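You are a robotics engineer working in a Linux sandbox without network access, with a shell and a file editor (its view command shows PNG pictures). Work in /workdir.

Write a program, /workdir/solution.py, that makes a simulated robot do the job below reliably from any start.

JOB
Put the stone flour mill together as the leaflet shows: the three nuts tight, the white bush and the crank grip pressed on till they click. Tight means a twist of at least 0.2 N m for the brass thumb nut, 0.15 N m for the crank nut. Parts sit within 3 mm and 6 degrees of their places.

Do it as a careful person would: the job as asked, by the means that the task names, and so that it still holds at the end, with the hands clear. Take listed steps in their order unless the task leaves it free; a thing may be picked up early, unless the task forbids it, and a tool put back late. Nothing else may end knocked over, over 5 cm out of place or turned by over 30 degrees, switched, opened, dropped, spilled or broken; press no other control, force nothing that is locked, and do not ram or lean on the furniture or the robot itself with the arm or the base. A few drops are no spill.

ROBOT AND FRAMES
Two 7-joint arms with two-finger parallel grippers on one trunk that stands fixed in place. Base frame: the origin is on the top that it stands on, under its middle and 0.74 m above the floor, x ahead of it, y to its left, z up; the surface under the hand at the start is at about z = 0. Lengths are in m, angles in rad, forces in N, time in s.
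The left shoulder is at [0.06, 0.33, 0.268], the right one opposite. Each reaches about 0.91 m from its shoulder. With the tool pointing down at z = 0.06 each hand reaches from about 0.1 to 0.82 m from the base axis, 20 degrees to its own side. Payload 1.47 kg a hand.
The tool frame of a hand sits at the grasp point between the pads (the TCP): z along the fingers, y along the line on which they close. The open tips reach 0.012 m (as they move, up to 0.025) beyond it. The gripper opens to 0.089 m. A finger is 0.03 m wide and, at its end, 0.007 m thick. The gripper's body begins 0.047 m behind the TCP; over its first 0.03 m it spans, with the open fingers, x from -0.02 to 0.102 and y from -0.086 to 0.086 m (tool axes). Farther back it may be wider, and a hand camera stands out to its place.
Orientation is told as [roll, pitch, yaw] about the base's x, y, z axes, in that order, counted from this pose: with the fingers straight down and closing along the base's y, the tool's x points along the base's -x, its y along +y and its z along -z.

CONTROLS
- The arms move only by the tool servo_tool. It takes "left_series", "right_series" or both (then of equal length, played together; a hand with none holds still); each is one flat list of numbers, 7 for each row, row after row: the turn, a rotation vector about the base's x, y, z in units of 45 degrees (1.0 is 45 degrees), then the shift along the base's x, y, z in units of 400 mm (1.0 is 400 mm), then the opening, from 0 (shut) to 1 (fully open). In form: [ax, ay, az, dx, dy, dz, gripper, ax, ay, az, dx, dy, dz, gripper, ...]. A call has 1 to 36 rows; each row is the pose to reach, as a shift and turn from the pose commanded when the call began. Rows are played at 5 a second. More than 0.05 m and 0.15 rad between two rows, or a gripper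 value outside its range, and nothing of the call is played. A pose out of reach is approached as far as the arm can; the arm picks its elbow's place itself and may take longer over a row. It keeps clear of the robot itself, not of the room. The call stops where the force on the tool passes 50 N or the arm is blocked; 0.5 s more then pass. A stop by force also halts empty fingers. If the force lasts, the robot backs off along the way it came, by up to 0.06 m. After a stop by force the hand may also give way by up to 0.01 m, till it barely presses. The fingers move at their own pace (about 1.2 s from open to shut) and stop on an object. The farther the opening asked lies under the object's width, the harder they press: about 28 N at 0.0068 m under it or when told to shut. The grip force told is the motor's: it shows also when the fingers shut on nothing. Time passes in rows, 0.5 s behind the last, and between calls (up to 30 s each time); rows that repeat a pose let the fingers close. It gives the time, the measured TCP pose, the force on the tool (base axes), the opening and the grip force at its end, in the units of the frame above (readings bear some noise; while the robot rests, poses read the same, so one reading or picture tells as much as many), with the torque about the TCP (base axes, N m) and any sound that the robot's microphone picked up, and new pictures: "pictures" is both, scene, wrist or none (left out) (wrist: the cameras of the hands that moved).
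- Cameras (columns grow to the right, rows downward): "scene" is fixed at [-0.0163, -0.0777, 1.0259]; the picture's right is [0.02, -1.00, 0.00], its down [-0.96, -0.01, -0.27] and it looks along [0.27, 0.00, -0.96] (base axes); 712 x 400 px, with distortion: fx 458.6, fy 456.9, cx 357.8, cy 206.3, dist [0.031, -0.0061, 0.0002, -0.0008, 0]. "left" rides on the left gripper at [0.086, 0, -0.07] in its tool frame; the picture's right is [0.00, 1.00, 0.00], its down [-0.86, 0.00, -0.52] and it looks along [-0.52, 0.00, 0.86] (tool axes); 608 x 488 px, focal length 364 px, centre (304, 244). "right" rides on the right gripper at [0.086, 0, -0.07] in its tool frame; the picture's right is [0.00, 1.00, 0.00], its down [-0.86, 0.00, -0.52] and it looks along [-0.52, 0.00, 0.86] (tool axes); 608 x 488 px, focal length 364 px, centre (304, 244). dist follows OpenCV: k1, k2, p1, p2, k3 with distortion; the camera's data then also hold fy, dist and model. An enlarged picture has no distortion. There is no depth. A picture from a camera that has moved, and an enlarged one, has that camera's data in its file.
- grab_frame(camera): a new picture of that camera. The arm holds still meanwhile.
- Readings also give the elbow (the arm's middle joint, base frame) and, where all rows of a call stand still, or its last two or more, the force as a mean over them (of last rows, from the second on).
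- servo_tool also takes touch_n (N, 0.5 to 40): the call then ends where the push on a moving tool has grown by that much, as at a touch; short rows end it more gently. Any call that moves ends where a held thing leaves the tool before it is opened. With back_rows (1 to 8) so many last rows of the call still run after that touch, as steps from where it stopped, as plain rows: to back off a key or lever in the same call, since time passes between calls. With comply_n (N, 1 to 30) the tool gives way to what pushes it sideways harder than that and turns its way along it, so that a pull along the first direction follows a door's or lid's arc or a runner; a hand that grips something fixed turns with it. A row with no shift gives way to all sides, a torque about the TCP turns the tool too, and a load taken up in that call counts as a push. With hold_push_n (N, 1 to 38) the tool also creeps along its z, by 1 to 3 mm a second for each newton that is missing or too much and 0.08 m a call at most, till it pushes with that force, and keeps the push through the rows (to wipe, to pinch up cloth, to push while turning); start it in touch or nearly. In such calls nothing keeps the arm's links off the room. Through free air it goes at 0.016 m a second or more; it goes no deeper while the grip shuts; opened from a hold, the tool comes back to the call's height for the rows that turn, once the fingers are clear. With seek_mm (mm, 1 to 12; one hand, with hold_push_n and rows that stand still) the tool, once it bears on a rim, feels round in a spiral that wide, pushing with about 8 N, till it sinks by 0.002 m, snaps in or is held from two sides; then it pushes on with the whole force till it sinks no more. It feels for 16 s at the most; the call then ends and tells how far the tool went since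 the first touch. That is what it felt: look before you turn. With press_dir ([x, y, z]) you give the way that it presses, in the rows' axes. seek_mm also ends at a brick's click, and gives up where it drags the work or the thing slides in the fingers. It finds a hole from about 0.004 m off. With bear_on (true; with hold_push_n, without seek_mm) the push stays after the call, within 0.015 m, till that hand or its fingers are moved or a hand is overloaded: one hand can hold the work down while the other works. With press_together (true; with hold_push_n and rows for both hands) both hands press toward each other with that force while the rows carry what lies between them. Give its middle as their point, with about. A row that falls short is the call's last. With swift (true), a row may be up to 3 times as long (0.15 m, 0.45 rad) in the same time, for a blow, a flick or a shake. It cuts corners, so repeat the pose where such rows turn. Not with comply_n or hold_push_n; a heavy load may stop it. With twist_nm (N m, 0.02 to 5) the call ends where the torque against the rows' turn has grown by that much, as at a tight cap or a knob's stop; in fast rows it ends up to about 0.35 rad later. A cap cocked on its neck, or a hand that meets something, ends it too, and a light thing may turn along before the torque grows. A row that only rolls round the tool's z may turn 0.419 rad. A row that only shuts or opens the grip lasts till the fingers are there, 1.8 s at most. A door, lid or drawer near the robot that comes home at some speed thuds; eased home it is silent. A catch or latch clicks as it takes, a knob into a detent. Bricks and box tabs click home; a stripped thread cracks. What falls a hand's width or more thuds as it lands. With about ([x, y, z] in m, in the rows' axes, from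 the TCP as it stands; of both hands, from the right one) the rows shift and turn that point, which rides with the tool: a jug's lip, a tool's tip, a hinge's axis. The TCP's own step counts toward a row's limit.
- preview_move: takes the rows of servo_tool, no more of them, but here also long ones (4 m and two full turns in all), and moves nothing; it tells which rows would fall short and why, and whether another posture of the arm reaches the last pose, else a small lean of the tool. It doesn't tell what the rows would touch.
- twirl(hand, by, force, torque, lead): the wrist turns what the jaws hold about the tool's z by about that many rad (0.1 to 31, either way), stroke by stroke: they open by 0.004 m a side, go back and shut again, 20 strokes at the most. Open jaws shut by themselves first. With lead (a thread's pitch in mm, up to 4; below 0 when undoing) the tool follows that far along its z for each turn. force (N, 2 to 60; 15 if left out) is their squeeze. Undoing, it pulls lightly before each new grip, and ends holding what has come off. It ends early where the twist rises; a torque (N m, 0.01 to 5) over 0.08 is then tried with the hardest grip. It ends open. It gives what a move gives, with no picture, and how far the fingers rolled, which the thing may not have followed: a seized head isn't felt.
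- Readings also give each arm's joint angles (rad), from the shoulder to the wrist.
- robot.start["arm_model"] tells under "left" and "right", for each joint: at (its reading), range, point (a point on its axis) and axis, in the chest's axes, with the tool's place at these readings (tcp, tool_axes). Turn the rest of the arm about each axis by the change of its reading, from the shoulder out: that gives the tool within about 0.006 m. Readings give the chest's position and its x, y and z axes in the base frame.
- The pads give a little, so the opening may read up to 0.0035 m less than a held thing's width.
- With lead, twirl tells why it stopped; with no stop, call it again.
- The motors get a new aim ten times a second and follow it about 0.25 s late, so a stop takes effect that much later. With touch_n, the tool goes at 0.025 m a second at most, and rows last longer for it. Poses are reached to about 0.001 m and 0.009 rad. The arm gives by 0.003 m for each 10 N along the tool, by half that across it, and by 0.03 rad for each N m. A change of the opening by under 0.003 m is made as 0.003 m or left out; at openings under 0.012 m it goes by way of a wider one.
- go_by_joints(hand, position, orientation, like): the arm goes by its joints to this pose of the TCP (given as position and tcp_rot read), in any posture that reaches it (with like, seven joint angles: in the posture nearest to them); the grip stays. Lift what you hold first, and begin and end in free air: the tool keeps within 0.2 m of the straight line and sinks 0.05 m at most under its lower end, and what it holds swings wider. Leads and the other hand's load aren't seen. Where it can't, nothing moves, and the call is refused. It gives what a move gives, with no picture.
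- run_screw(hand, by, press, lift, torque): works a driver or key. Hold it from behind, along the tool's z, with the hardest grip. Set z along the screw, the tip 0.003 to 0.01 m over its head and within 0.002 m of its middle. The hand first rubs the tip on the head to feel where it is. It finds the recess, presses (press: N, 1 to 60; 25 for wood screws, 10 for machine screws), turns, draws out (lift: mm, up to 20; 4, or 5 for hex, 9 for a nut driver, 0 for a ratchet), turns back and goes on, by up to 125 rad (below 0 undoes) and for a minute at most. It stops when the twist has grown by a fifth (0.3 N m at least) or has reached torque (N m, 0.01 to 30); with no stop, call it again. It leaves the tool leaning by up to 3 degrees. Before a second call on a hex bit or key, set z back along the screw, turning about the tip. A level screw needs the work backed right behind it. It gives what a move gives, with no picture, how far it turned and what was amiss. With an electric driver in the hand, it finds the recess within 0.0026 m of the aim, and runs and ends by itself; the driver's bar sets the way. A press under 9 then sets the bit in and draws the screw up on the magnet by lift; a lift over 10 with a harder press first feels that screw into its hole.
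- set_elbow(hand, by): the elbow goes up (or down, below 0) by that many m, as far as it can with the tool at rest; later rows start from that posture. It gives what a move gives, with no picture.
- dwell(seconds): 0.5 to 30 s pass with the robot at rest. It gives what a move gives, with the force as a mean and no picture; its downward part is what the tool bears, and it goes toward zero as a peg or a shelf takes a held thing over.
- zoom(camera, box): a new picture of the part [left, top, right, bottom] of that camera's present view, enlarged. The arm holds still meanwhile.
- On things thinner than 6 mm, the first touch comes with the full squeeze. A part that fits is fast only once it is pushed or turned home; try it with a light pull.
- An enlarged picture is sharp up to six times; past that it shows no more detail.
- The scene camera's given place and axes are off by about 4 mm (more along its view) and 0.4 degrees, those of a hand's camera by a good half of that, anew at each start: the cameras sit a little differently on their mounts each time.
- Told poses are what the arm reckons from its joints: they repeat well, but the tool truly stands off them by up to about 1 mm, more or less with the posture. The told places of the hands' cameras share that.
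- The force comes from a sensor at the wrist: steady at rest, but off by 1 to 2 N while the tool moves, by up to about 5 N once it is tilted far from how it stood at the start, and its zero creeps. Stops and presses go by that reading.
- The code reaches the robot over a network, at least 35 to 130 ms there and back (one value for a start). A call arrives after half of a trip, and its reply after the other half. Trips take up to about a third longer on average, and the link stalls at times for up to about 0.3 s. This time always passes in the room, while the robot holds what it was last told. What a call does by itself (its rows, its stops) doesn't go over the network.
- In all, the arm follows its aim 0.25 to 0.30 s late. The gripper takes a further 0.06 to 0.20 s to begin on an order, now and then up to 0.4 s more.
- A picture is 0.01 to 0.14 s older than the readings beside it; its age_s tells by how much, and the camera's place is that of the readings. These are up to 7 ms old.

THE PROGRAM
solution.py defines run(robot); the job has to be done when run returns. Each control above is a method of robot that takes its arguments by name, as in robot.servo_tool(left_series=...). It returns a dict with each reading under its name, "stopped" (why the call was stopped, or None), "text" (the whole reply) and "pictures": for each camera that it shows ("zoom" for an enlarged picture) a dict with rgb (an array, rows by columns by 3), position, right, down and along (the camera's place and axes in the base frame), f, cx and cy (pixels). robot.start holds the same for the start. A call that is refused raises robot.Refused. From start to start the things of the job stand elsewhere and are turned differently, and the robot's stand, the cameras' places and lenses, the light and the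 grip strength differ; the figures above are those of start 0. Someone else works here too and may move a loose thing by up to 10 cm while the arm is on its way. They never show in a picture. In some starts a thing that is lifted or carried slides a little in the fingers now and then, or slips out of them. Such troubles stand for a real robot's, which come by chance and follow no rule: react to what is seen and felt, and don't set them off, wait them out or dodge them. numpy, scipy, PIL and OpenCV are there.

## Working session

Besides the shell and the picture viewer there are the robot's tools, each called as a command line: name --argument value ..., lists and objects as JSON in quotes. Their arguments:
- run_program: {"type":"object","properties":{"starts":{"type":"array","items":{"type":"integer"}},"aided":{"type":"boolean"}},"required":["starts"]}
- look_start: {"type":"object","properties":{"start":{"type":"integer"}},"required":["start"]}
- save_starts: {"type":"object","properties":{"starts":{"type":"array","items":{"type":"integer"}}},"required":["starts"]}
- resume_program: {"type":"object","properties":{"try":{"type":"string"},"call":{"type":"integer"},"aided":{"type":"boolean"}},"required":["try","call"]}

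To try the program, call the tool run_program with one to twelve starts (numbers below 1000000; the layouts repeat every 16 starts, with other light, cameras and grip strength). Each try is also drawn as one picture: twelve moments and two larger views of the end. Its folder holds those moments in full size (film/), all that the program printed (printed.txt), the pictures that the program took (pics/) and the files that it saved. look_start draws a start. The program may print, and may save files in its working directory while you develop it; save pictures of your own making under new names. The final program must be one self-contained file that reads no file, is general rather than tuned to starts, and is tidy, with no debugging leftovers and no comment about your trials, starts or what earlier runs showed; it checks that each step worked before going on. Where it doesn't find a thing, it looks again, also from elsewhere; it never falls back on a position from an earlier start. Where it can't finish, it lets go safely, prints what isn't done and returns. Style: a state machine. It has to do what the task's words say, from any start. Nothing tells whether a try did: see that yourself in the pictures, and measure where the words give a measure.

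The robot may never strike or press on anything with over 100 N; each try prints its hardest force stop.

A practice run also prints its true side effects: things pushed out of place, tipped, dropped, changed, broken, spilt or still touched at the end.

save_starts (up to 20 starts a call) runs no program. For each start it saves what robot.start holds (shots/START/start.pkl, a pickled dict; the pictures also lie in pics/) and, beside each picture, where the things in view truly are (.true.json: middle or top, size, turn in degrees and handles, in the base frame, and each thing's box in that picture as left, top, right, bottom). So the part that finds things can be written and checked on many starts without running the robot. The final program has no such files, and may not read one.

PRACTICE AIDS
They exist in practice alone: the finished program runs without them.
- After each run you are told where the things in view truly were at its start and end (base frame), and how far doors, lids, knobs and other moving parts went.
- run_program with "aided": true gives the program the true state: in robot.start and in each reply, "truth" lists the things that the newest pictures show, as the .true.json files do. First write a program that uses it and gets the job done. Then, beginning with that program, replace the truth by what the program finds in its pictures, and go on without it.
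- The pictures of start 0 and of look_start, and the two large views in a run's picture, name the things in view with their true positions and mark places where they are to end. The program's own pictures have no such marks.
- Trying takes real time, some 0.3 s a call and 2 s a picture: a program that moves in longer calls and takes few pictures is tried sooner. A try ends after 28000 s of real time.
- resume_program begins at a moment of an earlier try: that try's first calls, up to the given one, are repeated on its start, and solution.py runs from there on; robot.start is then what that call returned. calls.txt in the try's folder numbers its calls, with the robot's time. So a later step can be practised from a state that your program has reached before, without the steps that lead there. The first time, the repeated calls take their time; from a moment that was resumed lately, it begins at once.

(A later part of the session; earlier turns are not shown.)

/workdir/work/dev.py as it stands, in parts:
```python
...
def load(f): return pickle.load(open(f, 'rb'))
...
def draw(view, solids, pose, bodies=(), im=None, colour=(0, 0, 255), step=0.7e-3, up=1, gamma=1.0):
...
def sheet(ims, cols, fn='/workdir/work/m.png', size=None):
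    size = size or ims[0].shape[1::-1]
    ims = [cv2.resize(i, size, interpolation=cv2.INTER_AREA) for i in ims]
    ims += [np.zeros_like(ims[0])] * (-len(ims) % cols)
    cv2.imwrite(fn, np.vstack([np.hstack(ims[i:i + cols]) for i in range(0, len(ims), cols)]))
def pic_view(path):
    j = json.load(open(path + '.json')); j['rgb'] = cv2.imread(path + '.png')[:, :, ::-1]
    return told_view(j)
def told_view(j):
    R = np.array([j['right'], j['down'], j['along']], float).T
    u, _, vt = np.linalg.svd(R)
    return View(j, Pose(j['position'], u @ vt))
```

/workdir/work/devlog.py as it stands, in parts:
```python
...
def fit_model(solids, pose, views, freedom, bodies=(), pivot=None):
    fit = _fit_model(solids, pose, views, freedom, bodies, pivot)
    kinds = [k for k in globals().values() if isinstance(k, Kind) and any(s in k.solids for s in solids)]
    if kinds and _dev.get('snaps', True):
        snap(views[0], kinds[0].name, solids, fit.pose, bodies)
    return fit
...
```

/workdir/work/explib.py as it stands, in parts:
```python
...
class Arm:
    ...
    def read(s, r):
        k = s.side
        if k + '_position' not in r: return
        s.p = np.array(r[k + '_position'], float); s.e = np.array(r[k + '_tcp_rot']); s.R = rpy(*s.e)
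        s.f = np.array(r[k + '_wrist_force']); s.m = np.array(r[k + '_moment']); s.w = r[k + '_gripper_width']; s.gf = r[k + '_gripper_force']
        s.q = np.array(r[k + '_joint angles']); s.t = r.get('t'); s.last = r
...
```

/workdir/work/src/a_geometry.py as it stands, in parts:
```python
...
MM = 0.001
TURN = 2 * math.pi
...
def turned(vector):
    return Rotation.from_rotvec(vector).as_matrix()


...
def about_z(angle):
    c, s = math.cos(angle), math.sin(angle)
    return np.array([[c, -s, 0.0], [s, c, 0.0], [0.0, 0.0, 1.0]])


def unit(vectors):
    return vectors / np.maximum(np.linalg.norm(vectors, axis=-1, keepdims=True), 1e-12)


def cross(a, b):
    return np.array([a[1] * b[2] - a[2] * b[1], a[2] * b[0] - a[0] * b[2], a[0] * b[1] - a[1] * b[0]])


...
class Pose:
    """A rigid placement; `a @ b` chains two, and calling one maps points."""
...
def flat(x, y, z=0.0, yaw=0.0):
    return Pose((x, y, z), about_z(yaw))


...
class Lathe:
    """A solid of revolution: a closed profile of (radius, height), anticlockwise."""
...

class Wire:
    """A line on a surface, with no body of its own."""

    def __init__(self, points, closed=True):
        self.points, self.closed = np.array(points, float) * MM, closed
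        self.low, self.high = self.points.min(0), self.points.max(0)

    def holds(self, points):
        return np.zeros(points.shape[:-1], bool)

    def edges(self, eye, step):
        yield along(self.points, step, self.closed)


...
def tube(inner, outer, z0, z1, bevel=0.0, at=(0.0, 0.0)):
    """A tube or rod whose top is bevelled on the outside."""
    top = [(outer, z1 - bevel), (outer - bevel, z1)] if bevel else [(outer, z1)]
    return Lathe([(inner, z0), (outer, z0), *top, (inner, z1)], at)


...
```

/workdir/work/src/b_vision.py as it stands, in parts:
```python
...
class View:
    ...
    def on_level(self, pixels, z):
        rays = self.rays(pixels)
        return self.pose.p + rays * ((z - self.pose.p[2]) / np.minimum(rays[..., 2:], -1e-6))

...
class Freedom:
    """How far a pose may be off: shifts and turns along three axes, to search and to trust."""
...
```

View /workdir/work/m.png

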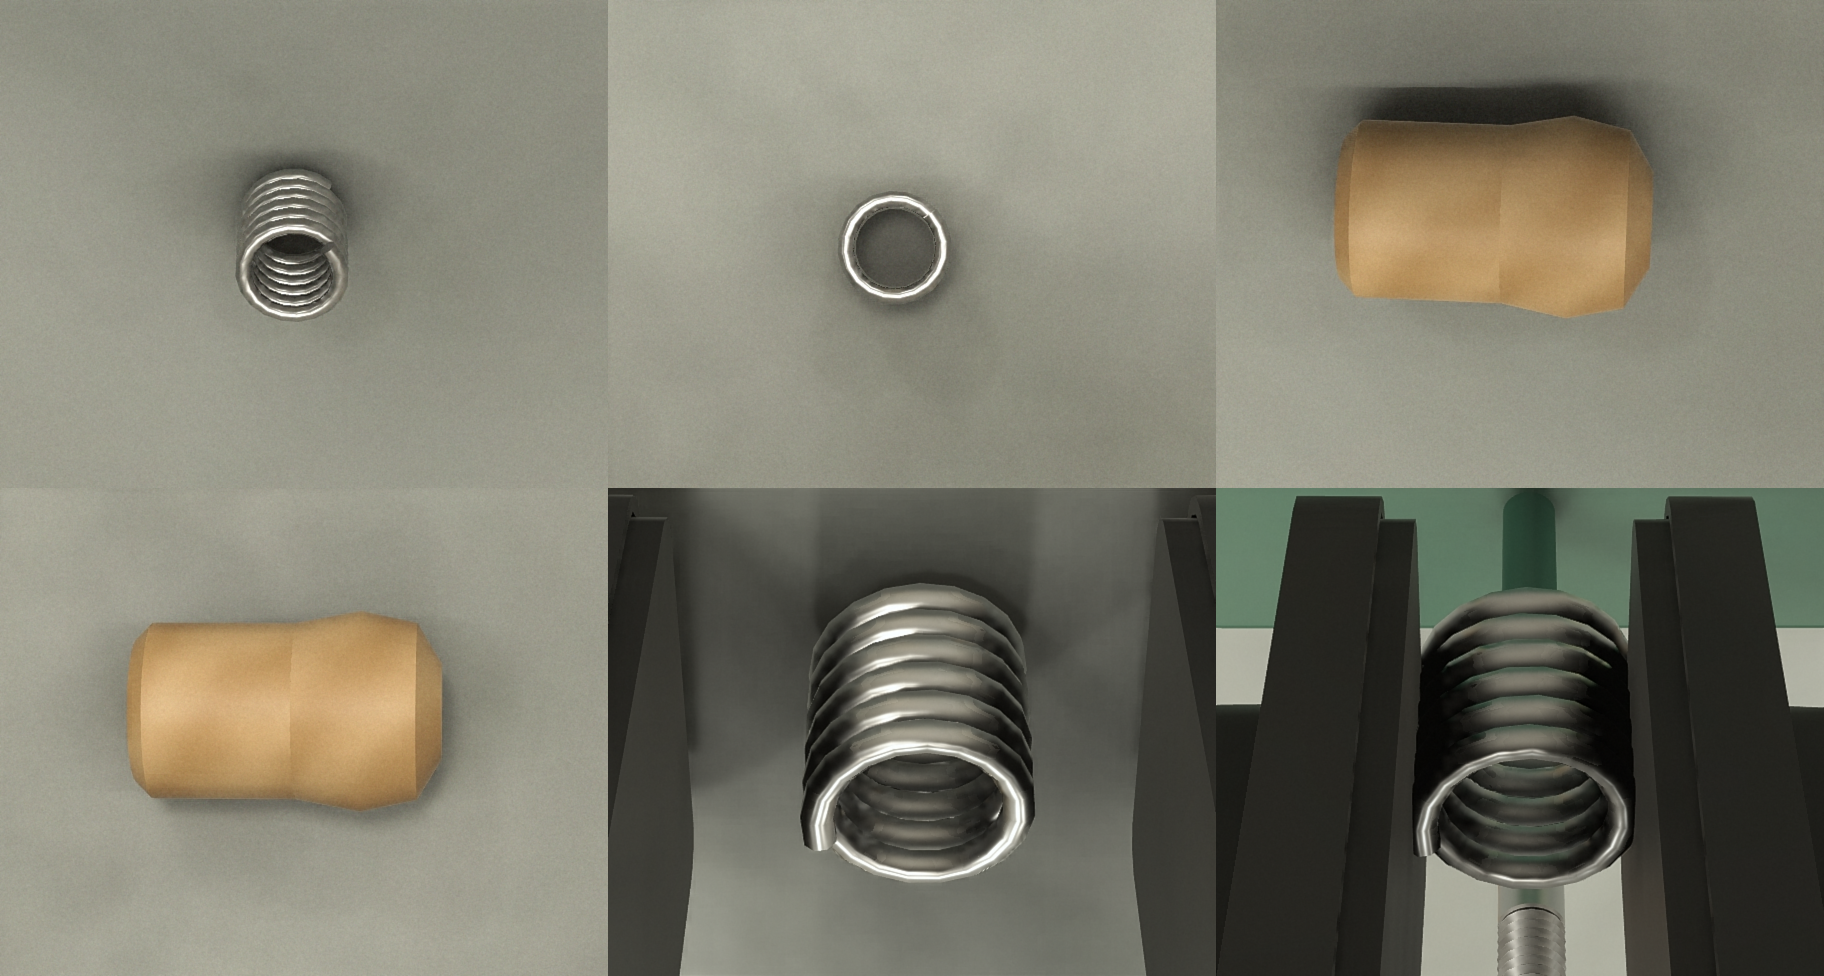

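```bash
cd /workdir/work; python3 - <<'E'
import re
s=open('src/a_geometry.py').read()
s=s.replace('''class Wire:
''','''class Coil:
    """A right-handed helix of round wire that stands on its lower end."""

    def __init__(self, radius, wire, height, turns):
        self.radius, self.wire, self.turns = radius * MM, wire * MM / 2, turns
        self.pitch = (height - wire) * MM / turns
        self.high = np.array([radius + wire / 2, radius + wire / 2, height]) * MM
        self.low = self.high * (-1, -1, 0)

    def holds(self, points):
        phase = np.arctan2(points[..., 1], points[..., 0]) / TURN % 1
        rise = (points[..., 2] - self.wire) / self.pitch - phase
        above = (rise - np.clip(np.round(rise), 0, self.turns - 1)) * self.pitch
        return np.hypot(np.hypot(points[..., 0], points[..., 1]) - self.radius, above) < 0.85 * self.wire

    def edges(self, eye, step):
        laps = np.linspace(0, self.turns, round(self.turns * TURN * self.radius / step))
        c, s = np.cos(laps * TURN), np.sin(laps * TURN)
        core = np.column_stack([self.radius * c, self.radius * s, self.wire + self.pitch * laps])
        ways = unit(np.column_stack([-s, c, np.full(len(laps), self.pitch / TURN / self.radius)]))
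        for side in (-1, 1):
            yield core + side * self.wire * unit(np.cross(ways, eye - core)), ways


class Wire:
''')
open('src/a_geometry.py','w').write(s)
E
python3 - <<'E'
from dev import *
c=load('/workdir/runs/005_start0/closeups.pkl')
V=[told_view(c[('spring',0.0)]),told_view(c[('spring',0.543)]),pic_view('/workdir/runs/013_start0/pics/034_zoom'),pic_view('/workdir/runs/013_start0/pics/037_zoom')]
turns=[(0,0,a) for a in np.arange(12)*TURN/12]
P=[fit_model([Coil(5.8,1.8,16.5,6)],flat(.182,.167),[v],Freedom((.005,.005,0),(.005,.005,0,0,0,.3),turns)).pose for v in V]
print([(p.p,p.yaw) for p in P])
res=[]
for r in (5.6,5.75,5.9):
  for w in (1.6,1.8,2.0):
    for h in (15.5,16,16.5,17):
        S=[Coil(r,w,h,6)]
        F=[fit_model(S,p,[v],Freedom((0,0,0),(.005,.005,0,0,0,.3))) for p,v in zip(P,V)]
        res.append((np.mean([f.share for f in F]),r,w,h,F))
res.sort(key=lambda x:-x[0])
for r in res[:6]: print(r[:4],[round(f.share,2) for f in r[4]])
S=[Coil(*res[0][1:4],6)]
ims=[draw(v,S,f.pose,step=.0003) for v,f in zip(V,res[0][4])]
v=told_view(c[('grip',0.543)])
pts=np.array([(127,690),(127,735),(152,622),(152,797),(292,623),(292,799),(362,611),(362,811),(419,624),(419,800),(441,668),(441,757)],float); pts[:,1]-=488
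W=v.on_level(pts,0.012)/MM
for a,b in zip(W[::2],W[1::2]): print('r %.2f'%(np.linalg.norm(a-b)/2),'z %.2f'%np.linalg.norm((a+b)/2-(W[0]+W[1])/2))
sheet(ims,2)
E
```

```text
[(array([ 0.185,  0.167, -0.   ]), 0.03494519306975944), (array([0.183, 0.166, 0.   ]), -0.029651824612967344), (array([0.182, 0.168, 0.   ]), -0.00841923668860791), (array([ 0.184,  0.168, -0.   ]), 0.08352451622738663)]
(np.float64(0.7872432821050087), 5.9, 1.6, 16) [0.66, 0.68, 0.89, 0.91]
(np.float64(0.7806090028710804), 5.9, 1.8, 16.5) [0.67, 0.66, 0.9, 0.9]
(np.float64(0.779816255497565), 5.9, 1.6, 15.5) [0.69, 0.68, 0.85, 0.91]
(np.float64(0.777951932389042), 5.9, 2.0, 16.5) [0.68, 0.6, 0.9, 0.93]
(np.float64(0.7774500868969261), 5.9, 1.8, 16) [0.66, 0.66, 0.88, 0.91]
(np.float64(0.7681108021985947), 5.9, 1.8, 15.5) [0.67, 0.66, 0.85, 0.9]
r 2.80 z 0.00
r 10.90 z 3.14
r 10.96 z 20.55
r 12.45 z 29.26
r 10.95 z 36.35
r 5.54 z 39.09
```

View /workdir/work/m.png

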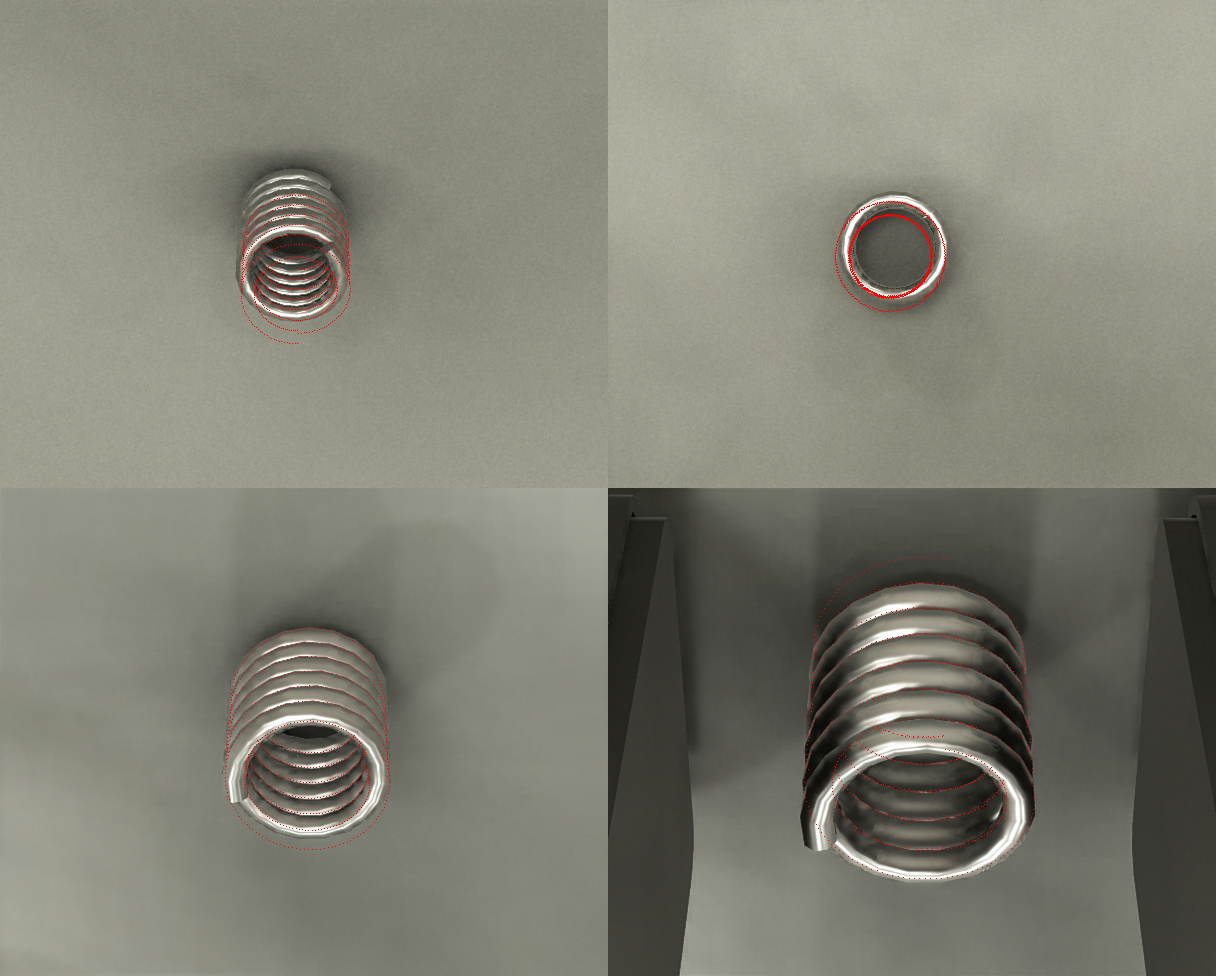

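```bash
cd /workdir/work; python3 - <<'E'
import re
s=open('src/a_geometry.py').read()
i=s.index('class Coil:'); j=s.index('class Wire:')
s=s[:i]+s[j:]
open('src/a_geometry.py','w').write(s)
E
python3 - <<'E'
from dev import *
c=load('/workdir/runs/005_start0/closeups.pkl')
V=[told_view(c[('spring',0.0)]),told_view(c[('spring',0.543)]),pic_view('/workdir/runs/013_start0/pics/034_zoom'),pic_view('/workdir/runs/013_start0/pics/037_zoom')]
ims=[]
for S in ([tube(4.9,6.6,1,15)],):
    F=[fit_model(S,flat(.182,.167),[v],Freedom((.008,.008,0),(.005,.005,0,0,0,0))) for v in V]
    print([(f.pose.p/MM,round(f.share,2)) for f in F])
    ims+=[draw(v,S,f.pose,step=.0003) for v,f in zip(V,F)]
S=[Lathe([(3.2, 0), (8.9, 0), (10.85, 1.9), (10.85, 19.2), (12.3, 28), (10.9, 35), (7, 37.5), (0, 37.5), (0, 20), (3.2, 20)])]
for n in ('065','071','076'):
    v=pic_view('/workdir/runs/021_start0/pics/%s_zoom'%n)
    f=fit_model(S,flat(.39,.32),[v],Freedom((.008,.008,0),(.005,.005,0,0,0,0))); print(f.pose.p/MM,f.share)
    ims.append(draw(v,S,f.pose,step=.0004))
def lying(middle, yaw):
    R = about_z(yaw) @ turned((0, math.pi / 2, 0))
    return Pose(np.array(middle) - R @ (0, 0, 0.019), R)
for v in (told_view(c[('grip',0.0)]),told_view(c[('grip',0.543)]),pic_view('/workdir/runs/021_start0/pics/045_zoom')):
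    f=fit_model(S,lying((.301,.268,.012),math.pi/2),[v],Freedom((.004,.004,0),(.005,.005,.001,.1,.1,.1))); print(f.pose.p/MM,f.pose.R[:,2],f.share)
    ims.append(draw(v,S,f.pose,step=.0004))
sheet(ims,4,size=(456,366))
E
```

```text
[(array([182.018, 166.014,  -0.   ]), 0.73), (array([183.334, 166.515,   0.   ]), 0.57), (array([182.2  , 168.049,  -0.   ]), 0.83), (array([183.065, 168.534,  -0.   ]), 0.8)]
[390. 320.   0.] 0.0
[382.025 325.445   0.   ] 0.0430622009569378
[388.073 322.458   0.   ] 0.5253807106598984
[300.539 248.189  12.187] [0.008 0.999 0.048] 0.6380368098159509
[301.334 248.341  11.836] [0.007 0.999 0.049] 0.6930091185410334
[301. 249.  12.] [0. 1. 0.] 0.0
```

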